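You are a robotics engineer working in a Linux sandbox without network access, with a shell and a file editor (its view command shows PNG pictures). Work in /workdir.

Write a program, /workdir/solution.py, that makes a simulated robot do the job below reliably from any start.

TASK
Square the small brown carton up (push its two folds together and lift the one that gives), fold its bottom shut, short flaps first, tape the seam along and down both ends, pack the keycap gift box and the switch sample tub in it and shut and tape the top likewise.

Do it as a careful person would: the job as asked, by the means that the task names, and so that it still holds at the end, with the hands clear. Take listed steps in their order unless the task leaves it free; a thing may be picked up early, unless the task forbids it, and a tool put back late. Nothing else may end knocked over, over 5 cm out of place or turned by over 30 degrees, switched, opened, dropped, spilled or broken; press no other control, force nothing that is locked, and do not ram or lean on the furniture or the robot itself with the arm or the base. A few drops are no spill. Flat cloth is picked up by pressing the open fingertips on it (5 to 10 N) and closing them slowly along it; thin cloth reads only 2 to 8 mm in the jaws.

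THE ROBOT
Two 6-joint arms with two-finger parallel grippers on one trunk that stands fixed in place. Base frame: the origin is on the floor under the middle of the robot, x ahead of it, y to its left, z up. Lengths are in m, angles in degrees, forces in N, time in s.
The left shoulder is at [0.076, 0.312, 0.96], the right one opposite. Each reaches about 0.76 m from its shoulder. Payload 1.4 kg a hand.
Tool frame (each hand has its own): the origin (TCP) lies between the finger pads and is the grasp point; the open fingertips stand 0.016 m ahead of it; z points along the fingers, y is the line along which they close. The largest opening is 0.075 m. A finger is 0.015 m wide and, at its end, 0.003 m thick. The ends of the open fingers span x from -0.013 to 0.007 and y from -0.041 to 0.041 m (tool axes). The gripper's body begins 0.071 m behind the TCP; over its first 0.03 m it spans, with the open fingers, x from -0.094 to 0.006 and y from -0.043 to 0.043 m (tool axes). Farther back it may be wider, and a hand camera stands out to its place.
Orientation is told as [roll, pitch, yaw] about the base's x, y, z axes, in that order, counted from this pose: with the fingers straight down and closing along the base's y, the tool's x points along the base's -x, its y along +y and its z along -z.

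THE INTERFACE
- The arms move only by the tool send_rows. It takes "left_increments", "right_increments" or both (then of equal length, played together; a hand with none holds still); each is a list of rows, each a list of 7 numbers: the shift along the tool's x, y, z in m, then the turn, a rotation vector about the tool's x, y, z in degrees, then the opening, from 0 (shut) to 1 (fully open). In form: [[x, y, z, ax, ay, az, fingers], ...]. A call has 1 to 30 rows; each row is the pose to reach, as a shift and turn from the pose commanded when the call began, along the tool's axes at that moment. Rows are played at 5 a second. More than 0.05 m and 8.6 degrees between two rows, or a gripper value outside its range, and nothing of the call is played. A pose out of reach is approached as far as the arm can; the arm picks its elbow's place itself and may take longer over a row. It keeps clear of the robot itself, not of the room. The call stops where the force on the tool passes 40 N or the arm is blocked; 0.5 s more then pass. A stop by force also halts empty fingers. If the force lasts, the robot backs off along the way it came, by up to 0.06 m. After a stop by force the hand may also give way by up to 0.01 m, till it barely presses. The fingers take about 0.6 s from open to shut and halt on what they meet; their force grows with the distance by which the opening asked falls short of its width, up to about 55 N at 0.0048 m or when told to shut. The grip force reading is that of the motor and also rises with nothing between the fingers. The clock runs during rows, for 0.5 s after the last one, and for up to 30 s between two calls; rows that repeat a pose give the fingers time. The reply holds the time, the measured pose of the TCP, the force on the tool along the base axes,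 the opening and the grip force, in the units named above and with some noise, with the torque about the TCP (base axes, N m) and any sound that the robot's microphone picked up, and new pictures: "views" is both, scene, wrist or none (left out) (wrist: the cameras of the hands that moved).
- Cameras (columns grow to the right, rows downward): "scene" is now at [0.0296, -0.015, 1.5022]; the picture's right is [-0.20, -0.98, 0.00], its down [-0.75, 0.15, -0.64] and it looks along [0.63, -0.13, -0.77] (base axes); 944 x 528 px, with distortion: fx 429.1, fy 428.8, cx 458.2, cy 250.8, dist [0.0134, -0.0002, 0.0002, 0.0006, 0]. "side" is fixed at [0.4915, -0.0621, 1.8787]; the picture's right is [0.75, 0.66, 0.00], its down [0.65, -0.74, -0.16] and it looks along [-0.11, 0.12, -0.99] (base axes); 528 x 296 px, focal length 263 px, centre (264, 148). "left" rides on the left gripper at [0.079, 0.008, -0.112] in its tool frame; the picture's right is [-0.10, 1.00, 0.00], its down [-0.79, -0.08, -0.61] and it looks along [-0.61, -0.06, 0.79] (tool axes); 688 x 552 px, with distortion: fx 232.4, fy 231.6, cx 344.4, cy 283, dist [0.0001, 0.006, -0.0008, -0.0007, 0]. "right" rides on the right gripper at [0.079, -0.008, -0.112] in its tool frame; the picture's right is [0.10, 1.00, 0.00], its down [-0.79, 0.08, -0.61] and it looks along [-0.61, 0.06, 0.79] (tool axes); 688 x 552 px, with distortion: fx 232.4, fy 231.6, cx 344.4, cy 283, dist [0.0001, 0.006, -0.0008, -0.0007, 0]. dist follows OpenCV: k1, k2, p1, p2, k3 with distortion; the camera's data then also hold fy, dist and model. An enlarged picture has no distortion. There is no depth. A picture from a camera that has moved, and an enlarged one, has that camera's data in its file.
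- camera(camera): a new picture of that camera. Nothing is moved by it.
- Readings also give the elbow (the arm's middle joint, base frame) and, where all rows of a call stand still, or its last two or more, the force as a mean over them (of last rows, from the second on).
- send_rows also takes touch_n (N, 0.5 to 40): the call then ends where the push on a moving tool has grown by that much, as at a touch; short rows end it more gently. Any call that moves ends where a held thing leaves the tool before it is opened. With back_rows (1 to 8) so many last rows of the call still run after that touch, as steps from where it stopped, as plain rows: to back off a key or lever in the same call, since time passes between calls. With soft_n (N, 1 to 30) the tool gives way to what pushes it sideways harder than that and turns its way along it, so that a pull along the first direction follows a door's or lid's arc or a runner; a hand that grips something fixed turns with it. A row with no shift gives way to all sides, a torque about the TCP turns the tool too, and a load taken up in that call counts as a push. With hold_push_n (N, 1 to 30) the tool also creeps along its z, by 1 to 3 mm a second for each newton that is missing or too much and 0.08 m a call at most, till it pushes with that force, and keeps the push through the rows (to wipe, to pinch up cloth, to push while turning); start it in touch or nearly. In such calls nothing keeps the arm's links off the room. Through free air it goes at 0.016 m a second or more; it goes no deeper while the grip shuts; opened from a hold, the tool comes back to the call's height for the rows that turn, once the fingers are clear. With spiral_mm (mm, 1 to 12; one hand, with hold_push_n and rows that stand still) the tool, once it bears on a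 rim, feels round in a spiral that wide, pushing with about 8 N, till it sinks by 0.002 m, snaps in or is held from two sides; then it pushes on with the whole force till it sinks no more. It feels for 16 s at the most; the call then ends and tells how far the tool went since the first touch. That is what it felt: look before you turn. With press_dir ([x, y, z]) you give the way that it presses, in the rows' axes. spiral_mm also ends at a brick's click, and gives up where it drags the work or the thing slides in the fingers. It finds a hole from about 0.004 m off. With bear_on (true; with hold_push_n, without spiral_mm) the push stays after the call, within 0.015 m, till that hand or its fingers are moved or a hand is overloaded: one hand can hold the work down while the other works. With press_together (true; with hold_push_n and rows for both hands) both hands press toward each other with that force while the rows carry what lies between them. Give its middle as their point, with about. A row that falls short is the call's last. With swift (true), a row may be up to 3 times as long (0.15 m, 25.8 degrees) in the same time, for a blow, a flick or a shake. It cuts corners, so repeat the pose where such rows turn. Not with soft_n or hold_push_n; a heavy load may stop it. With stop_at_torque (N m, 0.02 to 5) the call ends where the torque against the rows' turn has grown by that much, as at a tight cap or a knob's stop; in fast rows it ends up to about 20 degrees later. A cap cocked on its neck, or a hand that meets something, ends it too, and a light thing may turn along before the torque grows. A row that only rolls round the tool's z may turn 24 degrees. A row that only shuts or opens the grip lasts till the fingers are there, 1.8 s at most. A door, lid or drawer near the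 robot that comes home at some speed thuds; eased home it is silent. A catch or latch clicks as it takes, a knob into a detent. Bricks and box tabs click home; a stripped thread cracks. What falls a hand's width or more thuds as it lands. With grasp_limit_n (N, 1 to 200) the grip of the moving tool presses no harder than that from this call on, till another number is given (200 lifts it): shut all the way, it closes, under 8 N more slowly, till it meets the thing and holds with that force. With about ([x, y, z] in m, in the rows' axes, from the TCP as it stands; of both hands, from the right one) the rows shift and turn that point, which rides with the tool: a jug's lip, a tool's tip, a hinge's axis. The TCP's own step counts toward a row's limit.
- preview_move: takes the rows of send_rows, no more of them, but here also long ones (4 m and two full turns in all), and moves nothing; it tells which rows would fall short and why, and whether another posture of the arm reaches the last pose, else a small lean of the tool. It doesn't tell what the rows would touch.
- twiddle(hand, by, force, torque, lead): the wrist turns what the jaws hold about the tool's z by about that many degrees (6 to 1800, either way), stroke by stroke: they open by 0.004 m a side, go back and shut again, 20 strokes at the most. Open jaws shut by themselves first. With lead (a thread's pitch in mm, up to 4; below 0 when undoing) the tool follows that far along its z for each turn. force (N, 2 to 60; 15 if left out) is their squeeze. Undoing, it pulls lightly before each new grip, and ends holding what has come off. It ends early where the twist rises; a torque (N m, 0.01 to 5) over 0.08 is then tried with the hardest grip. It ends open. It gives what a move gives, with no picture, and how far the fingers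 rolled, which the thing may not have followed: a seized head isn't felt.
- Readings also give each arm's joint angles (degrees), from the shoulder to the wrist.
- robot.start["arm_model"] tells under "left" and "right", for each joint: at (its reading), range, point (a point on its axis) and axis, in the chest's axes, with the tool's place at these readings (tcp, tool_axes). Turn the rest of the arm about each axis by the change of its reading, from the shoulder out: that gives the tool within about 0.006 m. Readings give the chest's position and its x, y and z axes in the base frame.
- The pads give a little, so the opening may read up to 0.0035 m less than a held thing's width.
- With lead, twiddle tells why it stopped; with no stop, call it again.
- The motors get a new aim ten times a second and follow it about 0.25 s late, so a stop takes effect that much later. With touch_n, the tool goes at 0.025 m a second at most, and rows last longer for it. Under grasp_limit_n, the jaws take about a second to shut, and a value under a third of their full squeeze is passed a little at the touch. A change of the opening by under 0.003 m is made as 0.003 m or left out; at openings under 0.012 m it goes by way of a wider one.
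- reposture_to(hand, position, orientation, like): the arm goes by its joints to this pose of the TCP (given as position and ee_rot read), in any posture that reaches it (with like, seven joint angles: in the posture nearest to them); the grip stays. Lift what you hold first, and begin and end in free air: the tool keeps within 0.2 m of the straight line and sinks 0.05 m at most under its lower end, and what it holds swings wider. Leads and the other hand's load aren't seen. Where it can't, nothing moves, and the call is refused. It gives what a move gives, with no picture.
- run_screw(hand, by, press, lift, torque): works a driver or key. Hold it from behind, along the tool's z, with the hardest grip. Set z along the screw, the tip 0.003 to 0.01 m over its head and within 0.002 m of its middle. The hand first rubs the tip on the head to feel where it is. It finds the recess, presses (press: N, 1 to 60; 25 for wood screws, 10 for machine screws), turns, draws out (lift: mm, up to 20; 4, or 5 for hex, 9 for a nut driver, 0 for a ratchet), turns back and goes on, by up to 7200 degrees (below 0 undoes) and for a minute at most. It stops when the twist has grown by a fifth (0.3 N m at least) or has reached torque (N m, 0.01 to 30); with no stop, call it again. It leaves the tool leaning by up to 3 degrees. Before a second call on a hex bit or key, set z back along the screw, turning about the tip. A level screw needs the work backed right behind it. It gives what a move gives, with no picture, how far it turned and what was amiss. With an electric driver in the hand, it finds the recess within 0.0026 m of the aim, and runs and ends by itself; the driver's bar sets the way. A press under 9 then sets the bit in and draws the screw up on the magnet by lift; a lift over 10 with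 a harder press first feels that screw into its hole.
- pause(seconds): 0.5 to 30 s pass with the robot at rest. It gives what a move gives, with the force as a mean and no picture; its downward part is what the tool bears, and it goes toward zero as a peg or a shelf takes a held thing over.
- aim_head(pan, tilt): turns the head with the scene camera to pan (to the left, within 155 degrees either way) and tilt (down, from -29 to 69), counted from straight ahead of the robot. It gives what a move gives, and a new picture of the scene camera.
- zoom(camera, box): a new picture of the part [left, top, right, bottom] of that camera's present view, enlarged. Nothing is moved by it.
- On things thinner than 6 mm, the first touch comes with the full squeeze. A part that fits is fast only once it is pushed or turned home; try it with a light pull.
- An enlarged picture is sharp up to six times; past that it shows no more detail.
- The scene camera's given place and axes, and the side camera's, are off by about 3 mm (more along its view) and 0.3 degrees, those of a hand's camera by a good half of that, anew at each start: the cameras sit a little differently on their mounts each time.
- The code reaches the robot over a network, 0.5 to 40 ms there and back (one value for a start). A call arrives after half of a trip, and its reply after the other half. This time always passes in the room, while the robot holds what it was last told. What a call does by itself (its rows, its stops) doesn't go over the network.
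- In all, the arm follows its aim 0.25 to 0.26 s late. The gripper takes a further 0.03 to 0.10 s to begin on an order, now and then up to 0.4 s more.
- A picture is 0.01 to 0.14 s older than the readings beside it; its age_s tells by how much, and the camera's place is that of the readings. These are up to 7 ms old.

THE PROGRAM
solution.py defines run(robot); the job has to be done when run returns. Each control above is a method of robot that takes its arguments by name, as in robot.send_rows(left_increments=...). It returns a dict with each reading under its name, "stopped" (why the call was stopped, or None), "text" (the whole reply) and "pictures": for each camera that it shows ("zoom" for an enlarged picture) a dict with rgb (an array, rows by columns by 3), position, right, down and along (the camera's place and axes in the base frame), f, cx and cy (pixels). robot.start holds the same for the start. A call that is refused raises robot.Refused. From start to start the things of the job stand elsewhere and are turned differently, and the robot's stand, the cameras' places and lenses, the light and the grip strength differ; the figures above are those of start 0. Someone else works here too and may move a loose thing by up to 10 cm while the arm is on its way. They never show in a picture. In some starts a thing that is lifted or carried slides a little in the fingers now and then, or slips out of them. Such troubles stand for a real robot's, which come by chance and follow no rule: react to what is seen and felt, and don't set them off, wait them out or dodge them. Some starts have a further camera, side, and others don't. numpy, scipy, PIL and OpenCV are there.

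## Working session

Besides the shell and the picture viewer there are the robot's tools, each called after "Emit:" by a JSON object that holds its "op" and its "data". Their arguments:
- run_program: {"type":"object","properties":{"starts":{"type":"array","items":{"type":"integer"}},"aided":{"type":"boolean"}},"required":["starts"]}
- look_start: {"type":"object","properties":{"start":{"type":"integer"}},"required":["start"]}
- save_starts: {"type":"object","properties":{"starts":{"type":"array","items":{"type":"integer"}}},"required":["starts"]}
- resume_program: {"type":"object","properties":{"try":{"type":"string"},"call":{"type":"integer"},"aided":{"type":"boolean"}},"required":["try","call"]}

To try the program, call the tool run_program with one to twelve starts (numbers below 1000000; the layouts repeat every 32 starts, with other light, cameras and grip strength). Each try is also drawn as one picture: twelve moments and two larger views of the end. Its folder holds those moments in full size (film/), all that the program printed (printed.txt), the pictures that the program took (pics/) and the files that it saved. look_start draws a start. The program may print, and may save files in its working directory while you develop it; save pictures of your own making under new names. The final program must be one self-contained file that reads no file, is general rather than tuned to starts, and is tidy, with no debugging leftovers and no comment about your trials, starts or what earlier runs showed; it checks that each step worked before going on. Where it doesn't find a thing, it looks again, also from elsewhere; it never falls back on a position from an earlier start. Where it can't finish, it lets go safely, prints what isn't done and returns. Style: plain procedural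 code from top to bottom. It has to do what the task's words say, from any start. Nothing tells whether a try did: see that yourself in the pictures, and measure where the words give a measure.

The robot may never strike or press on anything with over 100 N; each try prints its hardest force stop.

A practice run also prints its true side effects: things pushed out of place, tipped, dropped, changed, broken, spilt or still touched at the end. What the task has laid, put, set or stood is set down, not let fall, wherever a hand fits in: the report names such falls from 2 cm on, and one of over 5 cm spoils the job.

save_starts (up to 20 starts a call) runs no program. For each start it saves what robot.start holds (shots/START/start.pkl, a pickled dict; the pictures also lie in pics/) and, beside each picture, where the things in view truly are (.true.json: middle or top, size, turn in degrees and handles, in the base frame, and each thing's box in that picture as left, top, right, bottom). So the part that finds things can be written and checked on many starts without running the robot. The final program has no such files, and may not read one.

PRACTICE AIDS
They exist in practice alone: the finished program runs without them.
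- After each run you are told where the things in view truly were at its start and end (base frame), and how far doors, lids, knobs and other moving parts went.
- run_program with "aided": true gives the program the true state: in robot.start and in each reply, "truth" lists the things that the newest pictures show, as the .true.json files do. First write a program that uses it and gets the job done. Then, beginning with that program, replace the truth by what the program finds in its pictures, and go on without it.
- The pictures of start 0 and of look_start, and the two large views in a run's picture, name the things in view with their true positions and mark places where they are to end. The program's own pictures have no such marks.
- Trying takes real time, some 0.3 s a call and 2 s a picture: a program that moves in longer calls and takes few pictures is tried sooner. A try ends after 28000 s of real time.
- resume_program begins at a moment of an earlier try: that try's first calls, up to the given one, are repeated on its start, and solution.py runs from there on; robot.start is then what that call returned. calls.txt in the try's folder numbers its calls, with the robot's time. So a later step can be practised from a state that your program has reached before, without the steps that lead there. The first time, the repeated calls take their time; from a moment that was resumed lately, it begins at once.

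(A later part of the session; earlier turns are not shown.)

View /workdir/runs/079_start0/film.png

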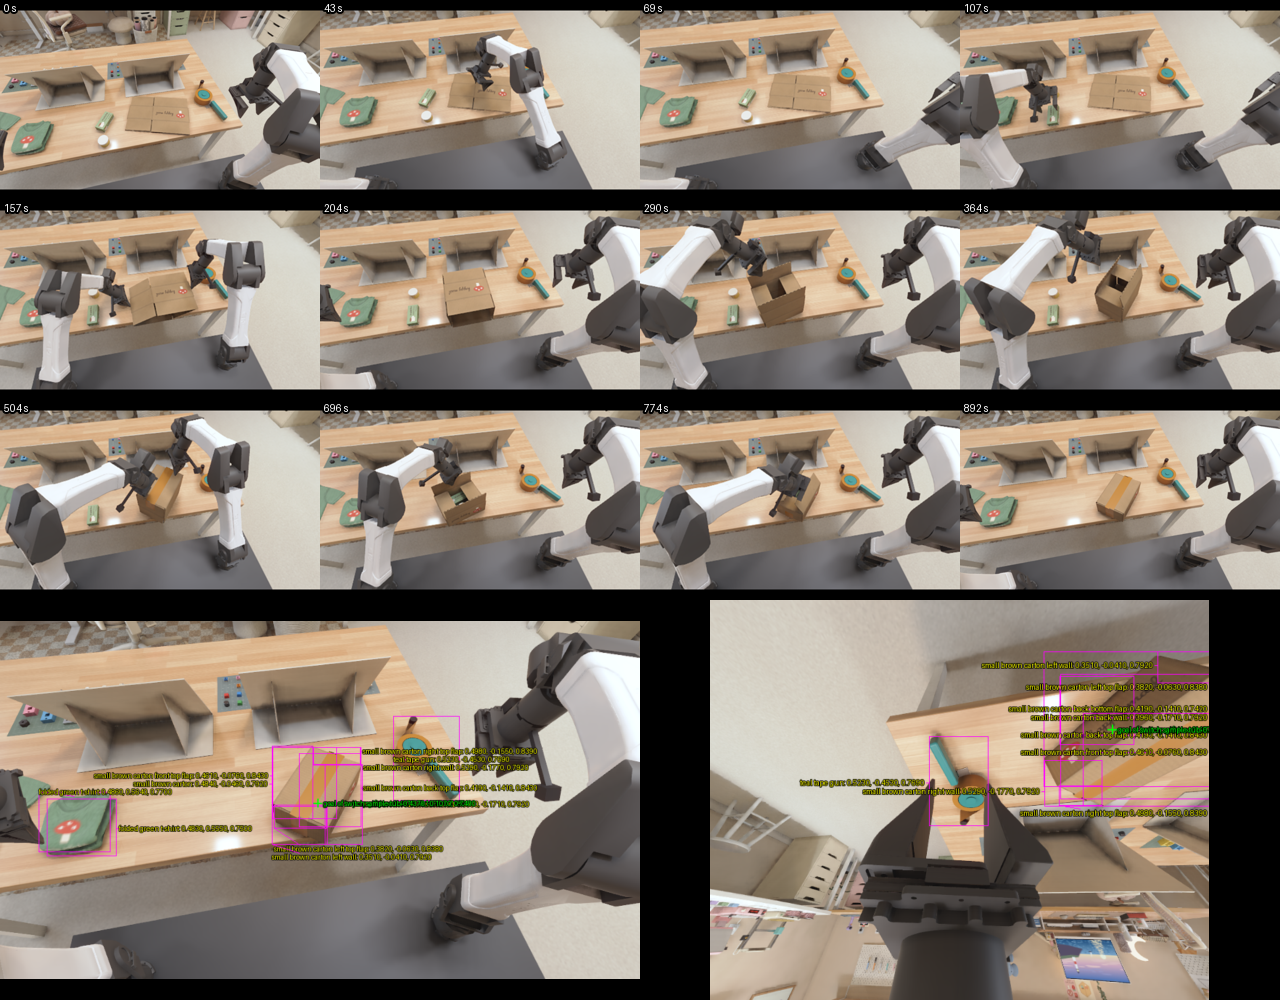

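```bash
cd /workdir; cat src/c_steps.py
```

```text
# ---------------------------------------------------------------- looking round

ITEMS = ('gift box', 'tub')


def survey():
    """Finds the table's edge and the four things, and learns from the flat carton how far off each arm is."""
    park(*HANDS)
    S.head = call('aim_head', pan=-10, tilt=58)['pictures']['scene']
    before = scene_picture(vec(0.42, -0.17, TABLE), 0.62)
    S.edge = table_edge(before)
    flat = dict(shear=2, lying=True, sealed=False, far=0, left=0, near=0, right=0)
    searches = {'carton': (SimpleNamespace(x=0.45, y=-0.17, yaw=0, **flat), (0.17, 0.25), 36),
                'gift box': (SimpleNamespace(x=0.48, y=0.12, yaw=0), (0.25, 0.28), 88),
                'tub': (SimpleNamespace(x=0.48, y=0.12, yaw=0), (0.25, 0.28), 0),
                'gun': (SimpleNamespace(x=0.53, y=-0.5, yaw=5), (0.18, 0.2), 32)}
    picture = studied(before)
    S.things = {name: fit(picture, name, *search) for name, search in searches.items()}
    for name, thing in S.things.items():
        if not plain_to_see(name, thing):
            find(name)
    views = {hand: [] for hand in HANDS}
    for hand in HANDS:
        for pose in viewpoints(hand):
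            travel(hand, pose)
            views[hand].append(wrist_picture(hand))
        park(hand)
    carton = S.things['carton']
    check(apart(carton, find('carton')) < 0.005, 'the carton has been moved')
    for hand in HANDS:
        S.error[hand] = np.zeros(14)
        check(solve_error(hand, views[hand], before) > 0.35, f"the {hand} camera's pictures do not match the scene camera's")


def work_place():
    """Where the carton stands while its short flaps are folded and while it is packed."""
    far = np.interp(S.edge, [0.28, 0.38], [0, 1])
    return dict(x=np.clip(0.41, S.edge + 0.08, S.edge + 0.175), y=-0.02 + 0.05 * far, yaw=10 + 10 * far)


def taping_place():
    """The seam runs aslant there, so that the tape gun passes between the leaflet stands, the robot and the left arm."""
    far = np.interp(S.edge, [0.235, 0.335], [0, 1])
    return dict(x=np.clip(0.44, S.edge + 0.095, S.edge + 0.178), y=-0.16 + 0.05 * far, yaw=38 + 14 * far)


def clearance(hand, pose, but=()):
    arm = balls(hand, pose)
    return min(gap_to_block(arm, *block) for block in blocks(but))


def shut_on(hand, what, force, least, most):
    set_jaws(hand, 0, grasp_limit_n=force)
    check(least < jaws(hand) < most, f'the {hand} hand has no hold of {what}')


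def take_along(hand, name, points):
    """Notes that the hand now carries a thing, given by balls round it."""
    p, R, _ = aim_of(hand)
    S.held[hand], S.load[hand] = name, [(*(R.T @ (ball[:3] - p)), ball[3]) for ball in points]


def release(hand, opening):
    set_jaws(hand, opening)
    S.held[hand], S.load[hand] = None, []


def lower(hand, most):
    """Lowers the hand till what it holds stands firm, which shows in the hand staying behind."""
    start, lags = aim_of(hand), []
    for drop in np.arange(0.005, most, 0.005):
        move({hand: [shifted(start, -drop * UP)]})
        lags.append(tool(hand)[0][2] - aim_of(hand)[0][2])
        if len(lags) > 1 and lags[-1] - lags[-2] > 0.002 and lags[-1] > 0.005:
            move({hand: [shifted(start, (lags[-1] - drop - 0.001) * UP)]})
            return
    raise Trouble('nothing bears what is being set down')


def corners_of(name):
    middle, yaw, half = block_of(name)
    return [np.r_[middle + rz(yaw) @ (half * (2 * np.array(signs) - 1)), 0] for signs in np.ndindex(2, 2, 2)]


# ---------------------------------------------------------------- the gift box and the tub

def item_grip(name, thing, turn, lean=0, tilt=0):
    R = rz(thing.yaw + turn) @ ry(lean) @ rx(tilt) @ FINGERS_DOWN
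    return at(thing, TABLE + SIZE[name][2] - 0.012 + 0.035 * abs(sin(tilt))), R, 1


def best_grip(name, thing, leans, tilts):
    """The most upright grip from above that the left hand can reach: its worth, turn, lean and tilt."""
    options = [(turn, lean, tilt) for turn in range(0, 360, 15 if name == 'tub' else 180) for lean in leans for tilt in tilts]
    worth = []
    for option in options:
        grip = item_grip(name, thing, *option)
        poses = grip, shifted(grip, 0.06 * UP)
        spare = margin('left', *poses)
        room = min(clearance('left', pose, but=[name]) for pose in poses) if spare > 3 else 0
        worth.append(min(spare, 12) - 0.2 * abs(option[1]) - 0.6 * abs(option[2]) - 100 * (room < 0.004))
    return max(worth), *options[np.argmax(worth)]


def pick_up(name, leans, tilts):
    """Takes an item with the left hand, after a last look from just above it; gives the lean of the grip."""
    for _ in range(4):
        thing = S.things[name]
        worth, *style = best_grip(name, thing, leans, tilts)
        check(worth > -50, f'the {name} is out of reach')
        travel('left', shifted(item_grip(name, thing, *style), 0.06 * UP))
        seen = sighting(name, 'left') or find(name)
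        S.things[name] = changed(seen, yaw=thing.yaw + wrap(seen.yaw - thing.yaw, 180))
        if apart(seen, thing) < 0.01 and abs(S.things[name].yaw - thing.yaw) < 6:
            break
    else:
        raise Trouble(f'the {name} does not stay in its place')
    grip = item_grip(name, S.things[name], *style)
    move({'left': [shifted(grip, 0.04 * UP), grip]}, step=0.015)
    shut_on('left', f'the {name}', 10, 0.045, 0.058)
    take_along('left', name, corners_of(name))
    move({'left': [shifted(grip, 0.055 * UP, opening=0)]}, step=0.015)
    check(jaws('left') > 0.045, f'the {name} has slipped out')
    return style[1]


def squaring_place():
    return dict(x=max(0.43, S.edge + 0.09), y=max(-0.16, S.things['gun'].y + 0.31), yaw=0)


def right_side(name):
    return min(corner[1] for corner in corners_of(name))


def handy(name):
    return right_side(name) > max(0.205, squaring_place()['y'] + 0.33) and best_grip(name, S.things[name], (0,), (0,))[0] > 8


def make_room():
    """Sets the gift box and the tub aside, where they are out of the way and easy to take."""
    for name in sorted(ITEMS, key=lambda name: -S.things[name].y):
        if handy(name):
            continue
        find(name)
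        lean = pick_up(name, range(-55, 11, 5), (0,) if name == 'tub' else range(-24, 25, 6))
        neighbour = block_of(ITEMS[name == ITEMS[0]])
        spots = [SimpleNamespace(x=x, y=y, yaw=0) for x in np.arange(S.edge + SIZE[name][0] / 2 + 0.015, min(0.58, S.edge + 0.25), 0.01) for y in (0.265, 0.24)]

        def worth(spot):
            body = np.array([(spot.x + k * (SIZE[name][0] - 0.05) / 2, spot.y, TABLE + 0.02, 0.027) for k in (-1, 0, 1)])
            return 10 * min(gap_to_block(body, *neighbour), 0.035) - abs(spot.x - max(0.34, S.edge + 0.07) - 0.12 * (name == 'tub')) + spot.y

        spot = max(spots, key=worth)
        place = shifted(item_grip(name, spot, *best_grip(name, spot, (lean,), (0,))[1:]), opening=0)
        travel('left', shifted(place, 0.055 * UP), but=[name])
        move({'left': [shifted(place, 0.012 * UP)]}, step=0.015)
        move({'left': [place]}, step=0.005)
        S.things[name] = spot
        release('left', 1)
        move({'left': [shifted(place, 0.06 * UP, opening=1)]})
        S.things[name] = sighting(name, 'left') or find(name)
        check(apart(S.things[name], spot) < 0.03, f'the {name} is not where it was set down')
    stand_by('left')


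# ---------------------------------------------------------------- squaring the carton up

def slide_to(carton, goal):
    """Two fingertips on top of the flat or shut carton slide it over the table; it trails them a little."""
    top, spread = (TABLE + 0.012, vec(0, 0.12, 0)) if carton.lying else (hinge(carton, 'far')[0][2] + 0.002, vec(0.04, 0.08, 0))
    over = 1.05 if carton.lying else 1.2

    def on_top(hand, k, up=0, force=0):
        Y = rz(carton.yaw + k * (goal.yaw - carton.yaw))
        tip = (1 - k) * at(carton, top + up) + k * at(goal, top + up) + SIDE[hand] * Y @ spread
        out = heading(bearing(tip - shoulder(hand)))
        R = leaned(hand, tip, axes(0.3 * (out - SIDE[hand] * Y[:, 1]) - UP, -out), 14)
        return fingertips(hand, tip - 0.005 * R[:, 0], R, -force * UP)

    for hand in HANDS:
        travel(hand, on_top(hand, 0, 0.03))
    check_unmoved('carton')
    move({hand: [on_top(hand, 0, 0, 4)] for hand in HANDS}, step=0.006)
    move({hand: [on_top(hand, k, 0, 4) for k in np.linspace(0, over, 12)] for hand in HANDS}, step=0.008, turn=3)
    move({hand: [on_top(hand, over, 0.04)] for hand in HANDS}, step=0.01)
    S.things['carton'] = goal
    stand_by(*HANDS)


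def fold_line(carton):
    """Of a lying carton: the middle of its left lower crease, and the way along its lower wall."""
    right = -heading(carton.yaw + 90)
    return at(carton, TABLE) - (0.11 + 0.075 * cos(carton.shear)) * right, right


def rising_fold(crease, right, shear):
    """Where the right fold is when the walls have opened so far."""
    return crease + (0.22 + 0.15 * cos(shear)) * right + (BOARD + 0.15 * sin(shear)) * UP


def anchor(crease, yaw, shear, push=0, press=0):
    """The shut left fingertips on the table, as a stop for the left fold."""
    right = -heading(yaw + 90)
    R = leaned('left', crease, rpy(-np.interp(shear, [70, 105], [33, 52]), 0, yaw))
    return fingertips('left', crease - 0.007 * right, R, push * right - press * UP)


def crack_open(carton, push, height):
    """The left fingers stand against the left fold; the right ones push the right fold toward it and lift it."""
    crease, right = fold_line(carton)
    start = crease + 0.39 * right

    def stop(force):
        return anchor(crease, carton.yaw, 0, 0.9 * force, 8 + 0.4 * force)

    def pusher(tip, force=0 * UP):
        return fingertips('right', tip, leaned('right', tip, rpy(16, 0, carton.yaw)), force)

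    def lifter(shear, force, back=0):
        return pusher(rising_fold(felt, right, shear) + back * right, -force * right)

    travel('left', anchor(crease + 0.05 * UP, carton.yaw, 0))
    travel('right', pusher(start + 0.05 * UP))
    check_unmoved('carton')
    move({'left': [anchor(crease + 0.015 * UP, carton.yaw, 0)], 'right': [pusher(start + 0.015 * UP)]})
    move({'left': [anchor(crease - 0.003 * UP, carton.yaw, 0), stop(0)], 'right': [pusher(start), pusher(start, -1.5 * UP)]}, step=0.005)
    # The right fingertips feel where the table is, and where the fold is once the carton lies against the left ones.
    level = (tip_of('right')[2] - TABLE) * UP
    move({'left': [stop(4)], 'right': [pusher(crease + 0.356 * right + level + 0.003 * UP)]}, step=0.005)
    felt = crease + level + ((tip_of('right') - crease) @ right - 0.371) * right
    move({'left': [stop(0), stop(0), stop(4), stop(6), stop(push), stop(push), stop(8), stop(8)],
          'right': [lifter(0, 0, 0.01), lifter(height, 0, 0.008), lifter(height, 4), lifter(5.4, 7), lifter(5.4, push), lifter(13, push),
                    lifter(24, 8), lifter(30, 8)]}, step=0.005)
    S.things['carton'] = sighting('carton', turn=4, shear=(2, 45)) or carton
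    check(S.things['carton'].shear > 10, 'the fold did not give')
    move({'right': [lifter(shear, np.interp(shear, [30, 55], [8, 4])) for shear in range(33, 58, 3)]
          + [lifter(shear, 2, np.interp(shear, [10, 30], [0.03, 0])) for shear in range(52, 7, -4)]})
    move({'left': [anchor(crease + 0.04 * UP - 0.008 * right, carton.yaw, 0)], 'right': [shifted(aim_of('right'), 0.06 * UP + 0.02 * right)]})
    S.things['carton'] = changed(S.things['carton'], shear=16)


def fork(crease, yaw, shear, up=None, back=0, press=None):
    """The open right jaws astride the right fold."""
    right = -heading(yaw + 90)
    up = np.interp(shear, [17, 40, 60, 95, 112], [0.002, 0.006, 0.006, 0.001, 0]) if up is None else up
    press = np.interp(shear, [95, 110, 130], [0, 4, 3]) if press is None else press
    push = np.interp(shear, [15, 45, 70, 110, 130], [7, 6, 2, 1.5, 0]) * (back == 0)
    wall = max(shear, 75)
    lower = rising_fold(crease, right, shear) + BOARD * UP + (0.003 * sin(wall) + back) * right
    lower -= (0.075 * sin(15) - up) * (UP + right * cos(wall) / sin(wall))
    tip = lower - 0.0375 * (cos(15) * right - sin(15) * UP)
    R = leaned('right', tip, rz(yaw) @ rx(15) @ ry(-np.interp(shear, [15, 80], [3, 20])) @ FINGERS_DOWN)
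    return fingertips('right', tip, R, -push * right - press * UP, 1)


def open_out(carton, hold):
    """Raises the right fold and bends the walls past square, so that they spring back to it."""
    crease, right = fold_line(carton)
    shears, pushed = np.arange(carton.shear, 110, 2.4), crease - 0.003 * right
    ready = fork(crease, carton.yaw, carton.shear, back=0.015)
    travel('left', anchor(crease + 0.04 * UP - 0.008 * right, carton.yaw, carton.shear))
    travel('right', shifted(ready, 0.05 * UP))
    move({'left': [anchor(crease + up * UP, carton.yaw, carton.shear, 0, press) for up, press in ((0.01, 0), (-0.003, 0), (0, 6))],
          'right': [shifted(ready, 0.01 * UP), ready, ready]}, step=0.008)
    ways = {'left': [anchor(crease, carton.yaw, shear, np.interp(shear, [15, 45, 70], [6, 5, 2]), np.interp(shear, [45, 80], [10, 4]))
                     for shear in shears],
            'right': [fork(pushed, carton.yaw, shear) for shear in shears]}
    move({hand: ways[hand][:1] for hand in HANDS}, step=0.004)
    send(ways)
    move({'left': [anchor(crease - 0.035 * right + 0.025 * UP, carton.yaw, 110), anchor(crease - 0.15 * right + 0.11 * UP, carton.yaw, 70)]})
    send({'right': [fork(pushed, carton.yaw, shear) for shear in range(112, 141, 2)]})
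    call('pause', seconds=hold)
    send({'right': [fork(pushed, carton.yaw, shear, np.interp(shear, [90, 115], [0.008, 0])) for shear in range(138, 70, -3)]})
    move({'right': [shifted(aim_of('right'), 0.05 * UP + 0.02 * right)]})
    x, y, _ = crease + 0.11 * right
    S.things['carton'] = changed(carton, x=x, y=y, shear=88)


def square_up():
    carton = find('carton', shear=(2, 100))
    if carton.shear < 10:
        place = changed(carton, **squaring_place())
        if abs(carton.x - place.x) > 0.04 or not place.y - 0.03 < carton.y < min(map(right_side, ITEMS)) - 0.32 or abs(carton.yaw) > 10:
            slide_to(carton, place)
            carton = find('carton')
        crack_open(carton, 18 + 2 * S.tries, (1.1, 0.6, 1.6)[S.tries])
        carton = find('carton', shear=(2, 60))
        check(carton.shear > 10, 'the carton fell flat again')
    if carton.shear < 87:
        open_out(carton, 6 + 8 * S.tries)
    stand_by(*HANDS)
    check(abs(find('carton', shear=(2, 110)).shear - 90) < 4.5, 'the carton is not square')


# ---------------------------------------------------------------- moving the carton by a long flap

def on_flap(crease, M, slant, opening=0):
    """The left jaws, slanting, on a long flap; M has the flap's normal as x and the way from its crease to its edge as z."""
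    z = -M @ vec(0, sin(slant), cos(slant))
    return crease + M @ vec(0, 0.0003 * slant, 0.04), axes(z, np.cross(M[:, 0], z)), opening


def stand_up():
    """Takes the lying carton by its upper flap and stands it with that end up."""
    carton = find('carton', far=(-20, 20))
    goal = changed(carton, **work_place(), lying=False, far=0, near=0)
    start, end = hinge(carton, 'far')[0], hinge(goal, 'far')[0]

    def plan(slant, bend):
        M = rz(carton.yaw) @ ry(bend - 90)
        grip = on_flap(start + 0.001 * UP, M, slant, 0.2)
        astride = shifted(grip, min(0, 0.024 - FLAP * sin(bend)) * M[:, 0], opening=1)
        swing = []
        for k in np.linspace(0, 1, 9):
            M = rz(carton.yaw + k * (goal.yaw - carton.yaw)) @ ry((1 - k) * (bend - 90))
            lowest = min((M @ vec(x, 0, z))[2] for x in (0, -0.15) for z in (TABLE - end[2], FLAP))
            x, y, _ = start + k * (end - start)
            swing.append(on_flap(vec(x, y, TABLE + 0.05 - lowest), M, slant))
        return [shifted(astride, 0.018 * UP, 0.075), shifted(astride, back=0.055), astride, grip, *swing,
                *(on_flap(end + up * UP, rz(goal.yaw) @ ry(angle), slant) for up, angle in ((0.035, 0), (0, 18)))]

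    def worth(style):
        poses = plan(*style)
        room = min(clearance('left', pose, but=S.things) for pose in poses[:5])
        return min(12, margin('left', *poses)) + 1000 * min(room, 0.02) - 0.05 * style[0] - 0.15 * style[1]

    poses = plan(*max(itertools.product(range(30, 51, 5), range(10, 40, 4)), key=worth))
    stand_by('right')
    travel('left', poses[0])
    check_unmoved('carton')
    move({'left': poses[1:3]}, step=0.02)
    send({'left': [shifted(poses[2], k * (poses[3][0] - poses[2][0]), opening=1 - 0.85 * k) for k in np.linspace(0.2, 1, 5)]})
    shut_on('left', 'the flap', 20, 0.001, 0.008)
    take_along('left', 'carton', corners_of('carton'))
    move({'left': poses[4:-1]}, step=0.02)
    check(jaws('left') > 0.001, 'the flap has slipped out')
    S.things['carton'] = goal
    lower('left', 0.06)
    # The carton's weight has bent the flap inward, where it would be in the short flaps' way.
    p, R, _ = aim_of('left')
    bent, free = ((end + Q @ (p - end), Q @ R, 0) for Q in (turn_by(angle * heading(goal.yaw + 90)) for angle in (18, 3)))
    move({'left': [bent]}, turn=4)
    release('left', 0.5)
    move({'left': [shifted(free, opening=0.8), shifted(free, back=0.075, opening=0.8)]})
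    stand_by('left')


def drag_to(place):
    """Takes the standing carton by a long flap and brings it to another place."""
    carton = find('carton', far=(-20, 20), near=(-20, 20))
    if apart(carton, SimpleNamespace(**place)) < 0.02 and abs(carton.yaw - place['yaw']) < 6:
        return
    stages = [changed(carton, **{key: getattr(carton, key) + k * (place[key] - getattr(carton, key)) for key in place})
              for k in np.linspace(0, 1, 5)]
    lift = (0.002 if carton.sealed else 0.012) * UP

    def plan(flap, slant):
        grips = [on_flap(hinge(stage, flap)[0] - 0.001 * UP, rz(stage.yaw), slant) for stage in stages]
        return [shifted(grips[0], back=0.075, opening=0.8), shifted(grips[0], opening=0.8), *(shifted(grip, lift) for grip in grips),
                grips[-1], shifted(grips[-1], back=0.09, opening=0.8)]

    options = [(flap, slant) for flap in ('far', 'near') for slant in (25, 30, 35, 40, 45)]
    poses = plan(*max(options, key=lambda o: min(10, margin('left', *plan(*o))) - 0.1 * o[1]))
    stand_by('right')
    travel('left', poses[0])
    check_unmoved('carton')
    move({'left': poses[1:2]}, step=0.02)
    shut_on('left', 'the flap', 25, 0.001, 0.008)
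    take_along('left', 'carton', corners_of('carton'))
    move({'left': poses[2:-1]}, step=0.012, turn=4)
    S.things['carton'] = stages[-1]
    release('left', 0.8)
    move({'left': poses[-1:]}, step=0.025)
    stand_by('left')
    carton = find('carton', far=(-20, 20), near=(-20, 20))
    check(apart(carton, stages[-1]) < 0.025 and abs(carton.yaw - place['yaw']) < 8, 'the carton did not come along')


def turn_for_taping():
    drag_to(taping_place())


# ---------------------------------------------------------------- folding the flaps

def on_fold(hand, carton, style, angle, radius, out=0, force=0):
    """Shut fingertips on the outside of a flap that stands at this angle."""
    flap, offset, leans, sides, turn = style
    crease, inward = hinge(carton, flap)
    along, normal = np.cross(UP, inward), sin(angle) * UP - cos(angle) * inward
    lean, side = (np.tan(np.radians(np.interp(angle, [0, 90, 150], values))) for values in (leans, sides))
    tip = crease + offset * along + radius * (sin(angle) * inward + cos(angle) * UP) + out * normal
    R = leaned(hand, tip, axes(lean * inward + side * along - UP, rz(turn) @ -inward), 14)
    tip += (0.002 + 0.01 * abs(R[:, 0] @ normal) + 0.002 * abs(R[:, 1] @ normal)) * normal + 0.003 * R[:, 0]
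    return fingertips(hand, tip, R, -force * normal)


def fold_pair(carton, styles, top, hold, radius, force):
    """Both hands fold two facing flaps at once, so that the pushes cancel, and let them spring back."""
    rest, first = max(30, top - 90), min(getattr(carton, style[0]) for style in styles.values())
    lead = dict.fromkeys(HANDS, 0)

    def pose(hand, angle, out=0, push=0):
        fold = on_fold(hand, carton, styles[hand], angle, np.interp(angle, [30, 90], [radius + 0.005, radius]), out, push)
        return shifted(fold, lead[hand] * np.interp(angle, [70, 110], [1, 0]) * (push > 0) * hinge(carton, styles[hand][0])[1])

    def push_through(angles):
        move({hand: [pose(hand, angle, push=force * np.interp(angle, [first, first + 20], [0, 1])) for angle in angles] for hand in HANDS})

    for hand in HANDS:
        travel(hand, on_fold(hand, carton, styles[hand], first, 0.1 if first < 30 else 0.055, 0.035))
    check_unmoved('carton')
    move({hand: [on_fold(hand, carton, styles[hand], first, 0.06, 0.025), pose(hand, first, 0.01)] for hand in HANDS}, step=0.02)
    angle = first
    while angle < 68:
        push_through([angle + 5, angle + 10])
        angle += 10
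        # A hand that stays behind would slide down its flap, so it is given a lead.
        for hand in HANDS:
            p, R, _ = pose(hand, angle)
            miss = (p + 0.016 * R[:, 2] - tip_of(hand)) @ hinge(carton, styles[hand][0])[1]
            lead[hand] = np.clip(lead[hand] + miss, -0.01, 0.025)
    push_through(np.arange(top, angle, -6)[::-1])
    if hold:
        call('pause', seconds=hold)
    move({hand: [pose(hand, top + k * (rest - top), 0.015 * k) for k in np.linspace(0, 1, 10)]
          + [on_fold(hand, carton, styles[hand], rest, 0.065, 0.045)] for hand in HANDS})


def fold_short_flaps():
    """Folds the short flaps so far past flat that they stay down."""
    drag_to(work_place())
    carton = find('carton', left=(-20, 110), right=(-20, 110), **({} if S.things['carton'].sealed else {'shear': (74, 104)}))
    fold_pair(carton, {hand: (hand, 0, (34, 32, 17), (0, 0, 0), 0) for hand in HANDS}, 152 + 3 * S.tries, 10, 0.05, 3.5)
    S.things['carton'] = changed(carton, left=92, right=92, shear=90)
    stand_by(*HANDS)
    carton = find('carton', left=(-20, 110), right=(-20, 110))
    check(min(carton.left, carton.right) > 84, 'a short flap stands up again')


def astride_seam(carton, opening, up=0, force=0):
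    """The open left fingertips, one on each long flap."""
    R = rpy(0, -35, carton.yaw - 90)
    tip = at(carton, hinge(carton, 'far')[0][2] + 0.004 + up) + 0.07 * heading(carton.yaw + 90)
    return fingertips('left', tip - 0.007 * R[:, 0], R, -force * UP, opening)


def beside_seam(carton, up=0, force=0):
    """The shut left fingertips on the far long flap, leaning out of the tape gun's way."""
    Y = rz(carton.yaw)
    z = unit(Y @ vec(-1.6, -1, -1))
    R = axes(z, np.cross(Y[:, 0], z))
    return fingertips('left', at(carton, hinge(carton, 'far')[0][2] + 0.002 + up) + Y @ vec(0.058, 0.07, 0), R, -force * UP)


def break_crease(carton, flap):
    """Bends a long flap in with the left jaws; a push against its fresh crease would shove the carton away."""
    def grip(angle, slant):
        return on_flap(hinge(carton, flap)[0] - 0.001 * UP, rz(carton.yaw) @ ry(angle if flap == 'near' else -angle), slant)

    first = getattr(carton, flap)
    slant = max(range(20, 50, 5), key=lambda slant: min(10, margin('left', shifted(grip(first, slant), back=0.075), grip(44, slant))) - 0.1 * slant)
    travel('left', shifted(grip(first, slant), back=0.075, opening=0.6))
    move({'left': [shifted(grip(first, slant), opening=0.6), shifted(grip(first, slant), opening=0.15)]}, step=0.02)
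    shut_on('left', 'the flap', 25, 0.001, 0.008)
    move({'left': [grip(angle, slant) for angle in (*np.linspace(first, 44, 8), 44, 34, 27, 20)]})
    move({'left': [shifted(grip(20, slant), back=back, opening=0.45) for back in (0, 0, 0.09)]}, step=0.025)
    S.things['carton'] = changed(carton, **{flap: 20})
    stand_by('left')
    carton = find('carton', far=(-20, 95), near=(-20, 95))
    check(getattr(carton, flap) > 12, 'a long flap did not bend')
    return carton


def fold_long_flaps():
    """Folds the long flaps in and holds them shut with the left hand."""
    carton = find('carton', far=(-20, 95), near=(-20, 95))
    for flap in ('near', 'far'):
        if getattr(carton, flap) < 12:
            carton = break_crease(carton, flap)
    if min(carton.far, carton.near) < 33:
        styles = {'left': ('far', -0.015, (15, 12, 0), (40, 30, 0), 90), 'right': ('near', -0.015, (18, 14, 0), (0, 0, 0), -90)}
        fold_pair(carton, styles, 88, 0, 0.048, 5.5)
        S.things['carton'] = changed(carton, far=42, near=42)
        stand_by(*HANDS)
        carton = find('carton', far=(-20, 95), near=(-20, 95))
        check(min(carton.far, carton.near) > 33, 'a long flap did not fold')
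    travel('left', astride_seam(carton, 1, 0.065))
    move({'left': [astride_seam(carton, 1, 0, 9), astride_seam(carton, 0.5, 0, 9)]}, step=0.006)
    move({'left': [astride_seam(carton, 0.5, -0.004, 16)]}, step=0.005)
    S.things['carton'] = changed(carton, far=90, near=90)
    check(tip_of('left')[2] < hinge(carton, 'far')[0][2] + 0.014, 'the long flaps do not shut')
```

```bash
cd /workdir && cat src/a_base.py src/e_run.py
```

```text
"""Squares a flat carton up, tapes its bottom, packs two things in it and tapes its top.

Lengths are in m, angles in degrees, forces in N. All places are those that the scene camera
sees; each arm is first calibrated against that camera. A pose is (position, axes, opening).
"""
import itertools
from types import SimpleNamespace

import cv2
import numpy as np
from scipy.spatial.transform import Rotation

HANDS = ('left', 'right')
SIDE = {'left': 1, 'right': -1}
UP = np.array([0., 0., 1.])
FINGERS_DOWN = np.diag([-1., 1., -1.])
TABLE = 0.74                    # height of the table top
FREE_DEPTH = 0.345              # from the table's edge to the leaflet stands

# The carton: half spacings of its walls, their height, the flaps' length, the board's thickness.
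HALF_LENGTH, HALF_WIDTH, HEIGHT, FLAP, BOARD = 0.1118, 0.0768, 0.101, 0.075, 0.0035
SIZE = {'gift box': (0.11, 0.052, 0.036), 'tub': (0.053, 0.053, 0.042), 'gun': (0.307, 0.125, 0.058)}

# The arms: joint ranges and joint stiffness (N m per degree).
LOW = np.array([-148., -88, 2, -88, 2, -118])
HIGH = np.array([173., 118, 175, 88, 178, 118])
STIFFNESS = np.array([4.5, 4, 4, 0.18, 0.19, 0.18])

S = SimpleNamespace()           # what is known of the robot and the table


class Trouble(Exception):
    """A step did not do what it should."""


def check(good, complaint):
    if not good:
        raise Trouble(complaint)


# ---------------------------------------------------------------- geometry

def vec(*values):
    return np.array(values, float)


def unit(v):
    return v / np.linalg.norm(v)


def sin(a):
    return np.sin(np.radians(a))


def cos(a):
    return np.cos(np.radians(a))


def rx(a):
    c, s = cos(a), sin(a)
    return np.array([[1, 0, 0], [0, c, -s], [0, s, c]])


def ry(a):
    c, s = cos(a), sin(a)
    return np.array([[c, 0, s], [0, 1, 0], [-s, 0, c]])


def rz(a):
    c, s = cos(a), sin(a)
    return np.array([[c, -s, 0], [s, c, 0], [0, 0, 1]])


def turn_by(rotvec):
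    return Rotation.from_rotvec(rotvec, degrees=True).as_matrix()


def turn_of(R):
    return Rotation.from_matrix(R).as_rotvec(degrees=True)


def rpy(roll, pitch, yaw):
    return rz(yaw) @ ry(pitch) @ rx(roll) @ FINGERS_DOWN


def heading(a):
    return vec(cos(a), sin(a), 0)


def bearing(v):
    return np.degrees(np.arctan2(v[1], v[0]))


def wrap(a, period=360):
    return (a + period / 2) % period - period / 2


def axes(z, x):
    """Axes with this z, and with x as near to the given one as may be."""
    z = unit(z)
    x = unit(x - z * (x @ z))
    return np.column_stack([x, np.cross(z, x), z])


def at(thing, z):
    return vec(thing.x, thing.y, z)


def changed(thing, **values):
    return SimpleNamespace(**{**vars(thing), **values})


# ---------------------------------------------------------------- the arms

def shoulder(hand):
    return vec(0.06, 0.3 * SIDE[hand], 0.96)


def drawn_pose(hand, q):
    """The tool's pose at these joint angles, for an arm that is just as drawn."""
    s = -SIDE[hand]
    upper, fore, pitch = 90 - q[1], 103.76 - q[1] - q[2], q[1] + q[2] + q[3] - 90
    wrist = vec(0.02 + 0.264 * cos(upper) + 0.2522 * cos(fore) + 0.074 * cos(pitch), 0,
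                0.264 * sin(upper) + 0.2522 * sin(fore) - 0.074 * sin(pitch))
    B = rz(s * q[0]) @ ry(pitch) @ rz(s * (90 - q[4]))
    R = axes(B[:, 0], B @ vec(0, sin(s * q[5]), -cos(s * q[5])))
    return shoulder(hand) + rz(s * q[0]) @ wrist + R @ vec(0.044, 0, 0.1664), R


def drawn_angles(hand, p, R):
    """The inverse of drawn_pose; a pose too far off gives an elbow angle below its range."""
    s = -SIDE[hand]
    wrist = p - R @ vec(0.044, 0, 0.1664) - shoulder(hand)
    Q = rz(bearing(wrist)).T @ R
    side = np.degrees(np.arcsin(np.clip(Q[1, 2], -1, 1)))
    pitch = wrap(bearing((Q[0, 2], -Q[2, 2])) - 65) + 65
    a, b = np.hypot(*wrist[:2]) - 0.074 * cos(pitch) - 0.02, wrist[2] + 0.074 * sin(pitch)
    d = np.clip(np.hypot(a, b), 0.02, 0.516)
    q1 = 90 - bearing((a, b)) - np.degrees(np.arccos((0.264**2 + d * d - 0.2522**2) / (0.528 * d)))
    q2 = 193.76 - np.degrees(np.arccos((0.264**2 + 0.2522**2 - d * d) / (0.528 * 0.2522)))
    q2 -= 1000 * max(0, np.hypot(a, b) - d)
    x = (ry(pitch) @ rz(side)).T @ Q[:, 0]
    return vec(s * bearing(wrist), q1, q2, pitch - q1 - q2 + 90, 90 - s * side, s * bearing((-x[2], x[1])))


def pose_at(hand, q):
    """The tool's true pose at these joint readings."""
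    p, R = drawn_pose(hand, q + S.error[hand][:6])
    return p + S.error[hand][6:9], R


def angles(hand, pose):
    """The joint readings at which the tool truly has this pose."""
    return drawn_angles(hand, pose[0] - S.error[hand][6:9], pose[1]) - S.error[hand][:6]


def margin(hand, *poses):
    """Least angle that the poses leave to a joint's end or to the stretched elbow."""
    q = np.array([angles(hand, pose) for pose in poses])
    return min((q - LOW).min(), (HIGH - q).min(), q[:, 2].min() - 20)


def jacobian(hand, q):
    """Shift (m) and turn (degrees) of the tool for one degree of each joint."""
    p, R = pose_at(hand, q)
    near = [pose_at(hand, q + 0.01 * step) for step in np.eye(6)]
    return 100 * np.column_stack([np.r_[p1 - p, turn_of(R1 @ R.T)] for p1, R1 in near])


def loaded(hand, pose, *loads):
    """What to command so that the soft arm stands at the pose while it exerts (force, point) loads."""
    q = angles(hand, pose)
    wrench = sum(np.r_[np.degrees(force), np.cross(point - pose[0], force)] for force, point in loads)
    return (*pose_at(hand, q + jacobian(hand, q).T @ wrench / STIFFNESS), pose[2])


def fingertips(hand, tip, R, force=np.zeros(3), opening=0):
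    """The pose that has the fingertips at tip, pushing with this force."""
    return loaded(hand, (tip - 0.016 * R[:, 2], R, opening), (force, tip))


def leaned(hand, tip, R, spare=12):
    """R, leant away from the shoulder by as little as brings the fingertips well within reach."""
    axis = unit(np.cross(tip - shoulder(hand), UP))

    def reaches(lean):
        Q = turn_by(lean * axis) @ R
        q = angles(hand, (tip - 0.016 * Q[:, 2], Q))
        return q[2] > 20 + spare and q[3] < HIGH[3] - spare / 2

    if reaches(0):
        return R
    least, most = 0, 60
    for _ in range(9):
        lean = (least + most) / 2
        least, most = (least, lean) if reaches(lean) else (lean, most)
    return turn_by(most * axis) @ R


def shifted(pose, by=0, back=0, opening=None):
    """The pose moved by a vector and drawn back along the fingers."""
    return pose[0] + by - back * pose[1][:, 2], pose[1], pose[2] if opening is None else opening


def reading(hand):
    return np.array(S.reply[hand + '_position']), rpy(*S.reply[hand + '_ee_rot'])


def tool(hand):
    return pose_at(hand, drawn_angles(hand, *reading(hand)))


def tip_of(hand):
    p, R = tool(hand)
    return p + 0.016 * R[:, 2]


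def jaws(hand):
    return S.reply[hand + '_opening']


# ---------------------------------------------------------------- moving

def call(control, **arguments):
    try:
        reply = getattr(S.robot, control)(**arguments)
    except S.robot.Refused as refusal:
        raise Trouble(f'{control} was refused: {refusal}')
    if 'left_position' in reply:
        S.reply = reply
    S.heard += str(reply.get('heard'))
    return reply


def aim_of(hand):
    """The pose last commanded."""
    return (*pose_at(hand, drawn_angles(hand, *S.sent[hand])), S.opening[hand])


def send(rows, **options):
    """Plays rows of poses, as many for each hand."""
    for hand in rows:
        check(margin(hand, *rows[hand]) > -1, f'the {hand} hand cannot reach')
    for first in range(0, len(next(iter(rows.values()))), 30):
        increments = {}
        for hand in rows:
            p0, R0 = S.sent[hand]
            increments[hand + '_increments'] = []
            for pose in rows[hand][first:first + 30]:
                S.sent[hand] = p, R = drawn_pose(hand, angles(hand, pose))
                S.opening[hand] = pose[2]
                row = np.r_[R0.T @ (p - p0), turn_of(R0.T @ R), np.clip(pose[2], 0, 1)]
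                increments[hand + '_increments'].append(row.tolist())
        reply = call('send_rows', **increments, **options)
        short = [hand for hand in rows if reply['stopped'] or hand + ' hand out of reach' in reply['text']]
        for hand in short:
            S.sent[hand] = reading(hand)
        check(not short, f"a move fell short ({reply['stopped'] or 'out of reach'})")


def move(ways, step=0.03, turn=7, **options):
    """Moves one hand or both, in step, along straight lines through their lists of poses."""
    rows = {hand: [] for hand in ways}
    for goals in zip(*ways.values()):
        legs = [((rows[hand] or [aim_of(hand)])[-1], goal) for hand, goal in zip(ways, goals)]
        count = 1 + int(max(max(np.linalg.norm(b[0] - a[0]) / step,
                                np.linalg.norm(turn_of(b[1] @ a[1].T)) / turn) for a, b in legs))
        for hand, (a, b) in zip(ways, legs):
            rows[hand] += [(a[0] + k * (b[0] - a[0]), turn_by(k * turn_of(b[1] @ a[1].T)) @ a[1],
                            a[2] + k * (b[2] - a[2])) for k in np.arange(1, count + 1) / count]
    send(rows, **options)


def set_jaws(hand, opening, **options):
    send({hand: [shifted(aim_of(hand), opening=opening)]}, **options)


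def balls(hand, pose):
    """Balls (x, y, z, radius) that stand for the hand, what it holds and the arm."""
    p, R, opening = pose
    half = 0.0375 * opening
    own = [(-0.044, 0, -0.125, 0.036), (0.085, 0, -0.118, 0.02), (0.055, 0, -0.125, 0.01), (0.025, 0, -0.132, 0.01)]
    for s in (-1, 1):
        own += [(-0.003, s * (half + 0.0015), 0.014, 0.002)] + [(x, s * 0.035, -0.086, 0.018) for x in (-0.008, -0.044, -0.08)]
        own += [(x, s * min(0.043, half + 0.003 + 0.02 * k), 0.016 - 0.087 * k, 0)
                for k in (0.3, 0.6, 1) for x in (0.006, -0.013 - 0.081 * k)]
    own = np.array(own + S.load[hand])
    q = angles(hand, pose)
    fore, pitch = 103.76 - q[1] - q[2], q[1] + q[2] + q[3] - 90
    elbow = vec(0.02 + 0.264 * sin(q[1]), 0, 0.264 * cos(q[1]))
    wrist = elbow + 0.2522 * vec(cos(fore), 0, sin(fore))
    bend = elbow + 0.06 * vec(cos(fore + 76), 0, sin(fore + 76))
    arm = [(*(wrist + ry(pitch) @ vec(0.074, 0, z)), 0.041) for z in (0, 0.05)] + [(*elbow, 0.055)]
    arm += [(*(bend + k * (wrist - bend)), 0.043) for k in np.linspace(0, 1, 7)]
    arm = np.array(arm + [(*(k * elbow), 0.042) for k in (0.5, 0.67, 0.83)])
    return np.vstack([np.c_[p + own[:, :3] @ R.T, own[:, 3]],
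                      np.c_[shoulder(hand) + arm[:, :3] @ rz(-SIDE[hand] * q[0]).T, arm[:, 3]]])


def gap_between(a, b):
    return (np.linalg.norm(a[:, None, :3] - b[None, :, :3], axis=2) - a[:, None, 3] - b[None, :, 3]).min()


def gap_to_block(a, middle, yaw, half):
    d = abs((a[:, :3] - middle) @ rz(yaw)) - half
    return (np.linalg.norm(np.maximum(d, 0), axis=1) + np.minimum(d.max(axis=1), 0) - a[:, 3]).min()


def block_of(name):
    """A block (middle, yaw, half size) round one of the things on the table."""
    thing = S.things[name]
    if name != 'carton':
        return at(thing, TABLE + SIZE[name][2] / 2), thing.yaw, np.array(SIZE[name]) / 2
    corners = np.vstack(carton_faces(thing)) @ rz(thing.yaw)
    return rz(thing.yaw) @ (corners.max(axis=0) + corners.min(axis=0)) / 2, thing.yaw, np.ptp(corners, axis=0) / 2


def blocks(but=()):
    """The table, the leaflet stands, the robot's plate and post, and the loose things."""
    low = max([S.edge + FREE_DEPTH] + [thing.x + 0.045 for thing in S.things.values()])
    steps = ((S.edge, 0.66, TABLE), (low, TABLE, 0.8), (low + 0.025, 0.8, 0.87), (S.edge + 0.395, 0.87, 0.965), (S.edge + 0.38, 0.965, 1.005))
    fixed = [(vec(x + 0.5, 0, (foot + top) / 2), 0, vec(0.5, 2, (top - foot) / 2)) for x, foot, top in steps]
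    fixed += [(vec(0, 0, 0.85), 0, vec(0.155, 0.41, 0.043)), (vec(-0.042, 0, 1.3), 0, vec(0.027, 0.027, 0.4))]
    return fixed + [block_of(name) for name in S.things if name not in but]


def other(hand):
    return HANDS[hand == 'left']


def travel(hand, goal, but=()):
    """Takes the hand to the goal by its joints, clear of the room and of the other arm."""
    check(margin(hand, goal) > 0, f'the {hand} hand cannot reach')
    start, obstacles, other_arm = aim_of(hand), blocks(but), balls(other(hand), aim_of(other(hand)))
    ends = [angles(hand, start), angles(hand, goal)]

    def clearance(pose):
        a = balls(hand, (*pose[:2], max(start[2], goal[2])))
        return min(gap_between(a, other_arm) - 0.02, *(gap_to_block(a, *block) for block in obstacles))

    tight = [(pose[0], clearance(pose) - 0.003) for pose in (start, goal)]

    def free(q0, q1):
        poses = (pose_at(hand, q) for q in np.linspace(q0, q1, int(abs(q1 - q0).max() / 4) + 2)[1:])
        return all(clearance(pose) > min(0.03, *(gap + 0.15 * np.linalg.norm(pose[0] - p) for p, gap in tight))
                   and margin(hand, pose) > -1 for pose in poses)

    way = ends if free(*ends) else None
    trees, chance = [[ends[0]], [ends[1]]], np.random.default_rng(0)
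    for i in range(400):
        if way is not None:
            break
        k = i % 2
        q = ends[k] + (0.3 + 0.01 * i) * (vec(0, -18, 4, 0, 0, 0) + chance.normal(size=6) * vec(10, 12, 15, 15, 12, 8))
        q = np.clip(q, np.maximum(LOW + 6, [-90, -90, 26, -90, 0, -180]), HIGH - 6)
        if free(ends[k], q):
            trees[k].append(q)
            way = next(([ends[k], q, far, ends[1 - k]][::1 - 2 * k] for far in trees[1 - k][:8] if free(q, far)), None)
    check(way is not None, f'there is no free way for the {hand} hand')
    rows = []
    for q0, q1 in zip(way, way[1:]):
        pace = max(np.linalg.norm((jacobian(hand, q) @ (q1 - q0) / vec(*[0.04] * 3, *[7.5] * 3)).reshape(2, 3), axis=1).max()
                   for q in np.linspace(q0, q1, 5))
        rows += [pose_at(hand, q) for q in np.linspace(q0, q1, int(pace) + 2)[1:]]
    send({hand: [(*pose, np.interp(i, [-1, min(2, len(rows) - 1)], [start[2], goal[2]])) for i, pose in enumerate(rows)]})
    if not S.load[hand] and np.linalg.norm(tool(hand)[0] - goal[0]) > 0.006:
        S.sent[hand] = reading(hand)
        move({hand: [goal]}, step=0.01)


def park(*hands):
    """Takes the hands out of the scene camera's way."""
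    for hand in hands:
        goal = vec(0.17, 0.58 * SIDE[hand], 1.03), rpy(0, -10, 65 * SIDE[hand]), S.opening[hand]
        if np.linalg.norm(aim_of(hand)[0] - goal[0]) > 0.03:
            travel(hand, goal)



def stand_by(*hands):
    """Takes the hands up and aside, clear of the carton."""
    for hand in hands:
        if SIDE[hand] * aim_of(hand)[0][1] < 0.39 or aim_of(hand)[0][2] < 1:
            travel(hand, (vec(0.3, 0.42 * SIDE[hand], 1.02), rpy(0, -12, 15 * SIDE[hand]), S.opening[hand]))
# ---------------------------------------------------------------- the job

STEPS = (('looking round', survey),
         ('making room', make_room),
         ('squaring the carton up', square_up),
         ('standing the carton bottom up', stand_up),
         ("folding the bottom's short flaps", fold_short_flaps),
         ('turning the carton for taping', turn_for_taping),
         ('turning the tape gun', ready_gun),
         ('shutting and taping the bottom', shut_and_tape),
         ('tipping the carton over', tip_over),
         ('standing the carton upright', stand_up),
         ('packing the gift box', pack_gift_box),
         ('packing the tub', pack_tub),
         ("folding the top's short flaps", fold_short_flaps),
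         ('turning the carton for taping', turn_for_taping),
         ('shutting and taping the top', shut_and_tape),
         ('putting the tape gun back', put_gun_back))


def let_go():
    """Sets down what the hands hold and takes them away."""
    for hand in HANDS:
        try:
            S.sent[hand] = reading(hand)
            if S.held[hand] and jaws(hand) > 0.001:
                if S.held[hand] == 'gun':
                    move({hand: [shifted(aim_of(hand), 0.08 * UP)]}, step=0.01)
                    lay_gun_down()
                else:
                    p, R, _ = aim_of(hand)
                    drop = min(p[2] + R[2] @ ball[:3] for ball in S.load[hand]) - TABLE
                    move({hand: [shifted(aim_of(hand), -max(drop, 0) * UP)]}, step=0.01)
        except Trouble as trouble:
            print(f'While setting down: {trouble}.')
        try:
            if S.held[hand] or jaws(hand) > 0.001:
                release(hand, max(S.opening[hand], 0.82))
            move({hand: [shifted(aim_of(hand), 0.02 * UP, 0.05)]}, step=0.015)
            stand_by(hand)
        except Trouble as trouble:
            print(f'While taking the {hand} hand away: {trouble}.')


def attempt(words, step):
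    for S.tries in range(3):
        try:
            step()
            return True
        except Trouble as trouble:
            print(f'While {words}: {trouble}.')
            let_go()
    return False


def begin(robot):
    S.robot, S.reply, S.heard, S.things, S.edge, S.gun_home = robot, robot.start, '', {}, 0.2, None
    S.error = {hand: np.zeros(14) for hand in HANDS}
    S.sent = {hand: reading(hand) for hand in HANDS}
    S.opening = {hand: min(1, jaws(hand) / 0.075) for hand in HANDS}
    S.held, S.load = dict.fromkeys(HANDS), {hand: [] for hand in HANDS}


def run(robot):
    begin(robot)
    for done, (words, step) in enumerate(STEPS):
        if not attempt(words, step):
            print('Not done: ' + ', '.join(words for words, _ in STEPS[done:]) + '.')
            return
    print('The carton is packed and taped shut.')
```

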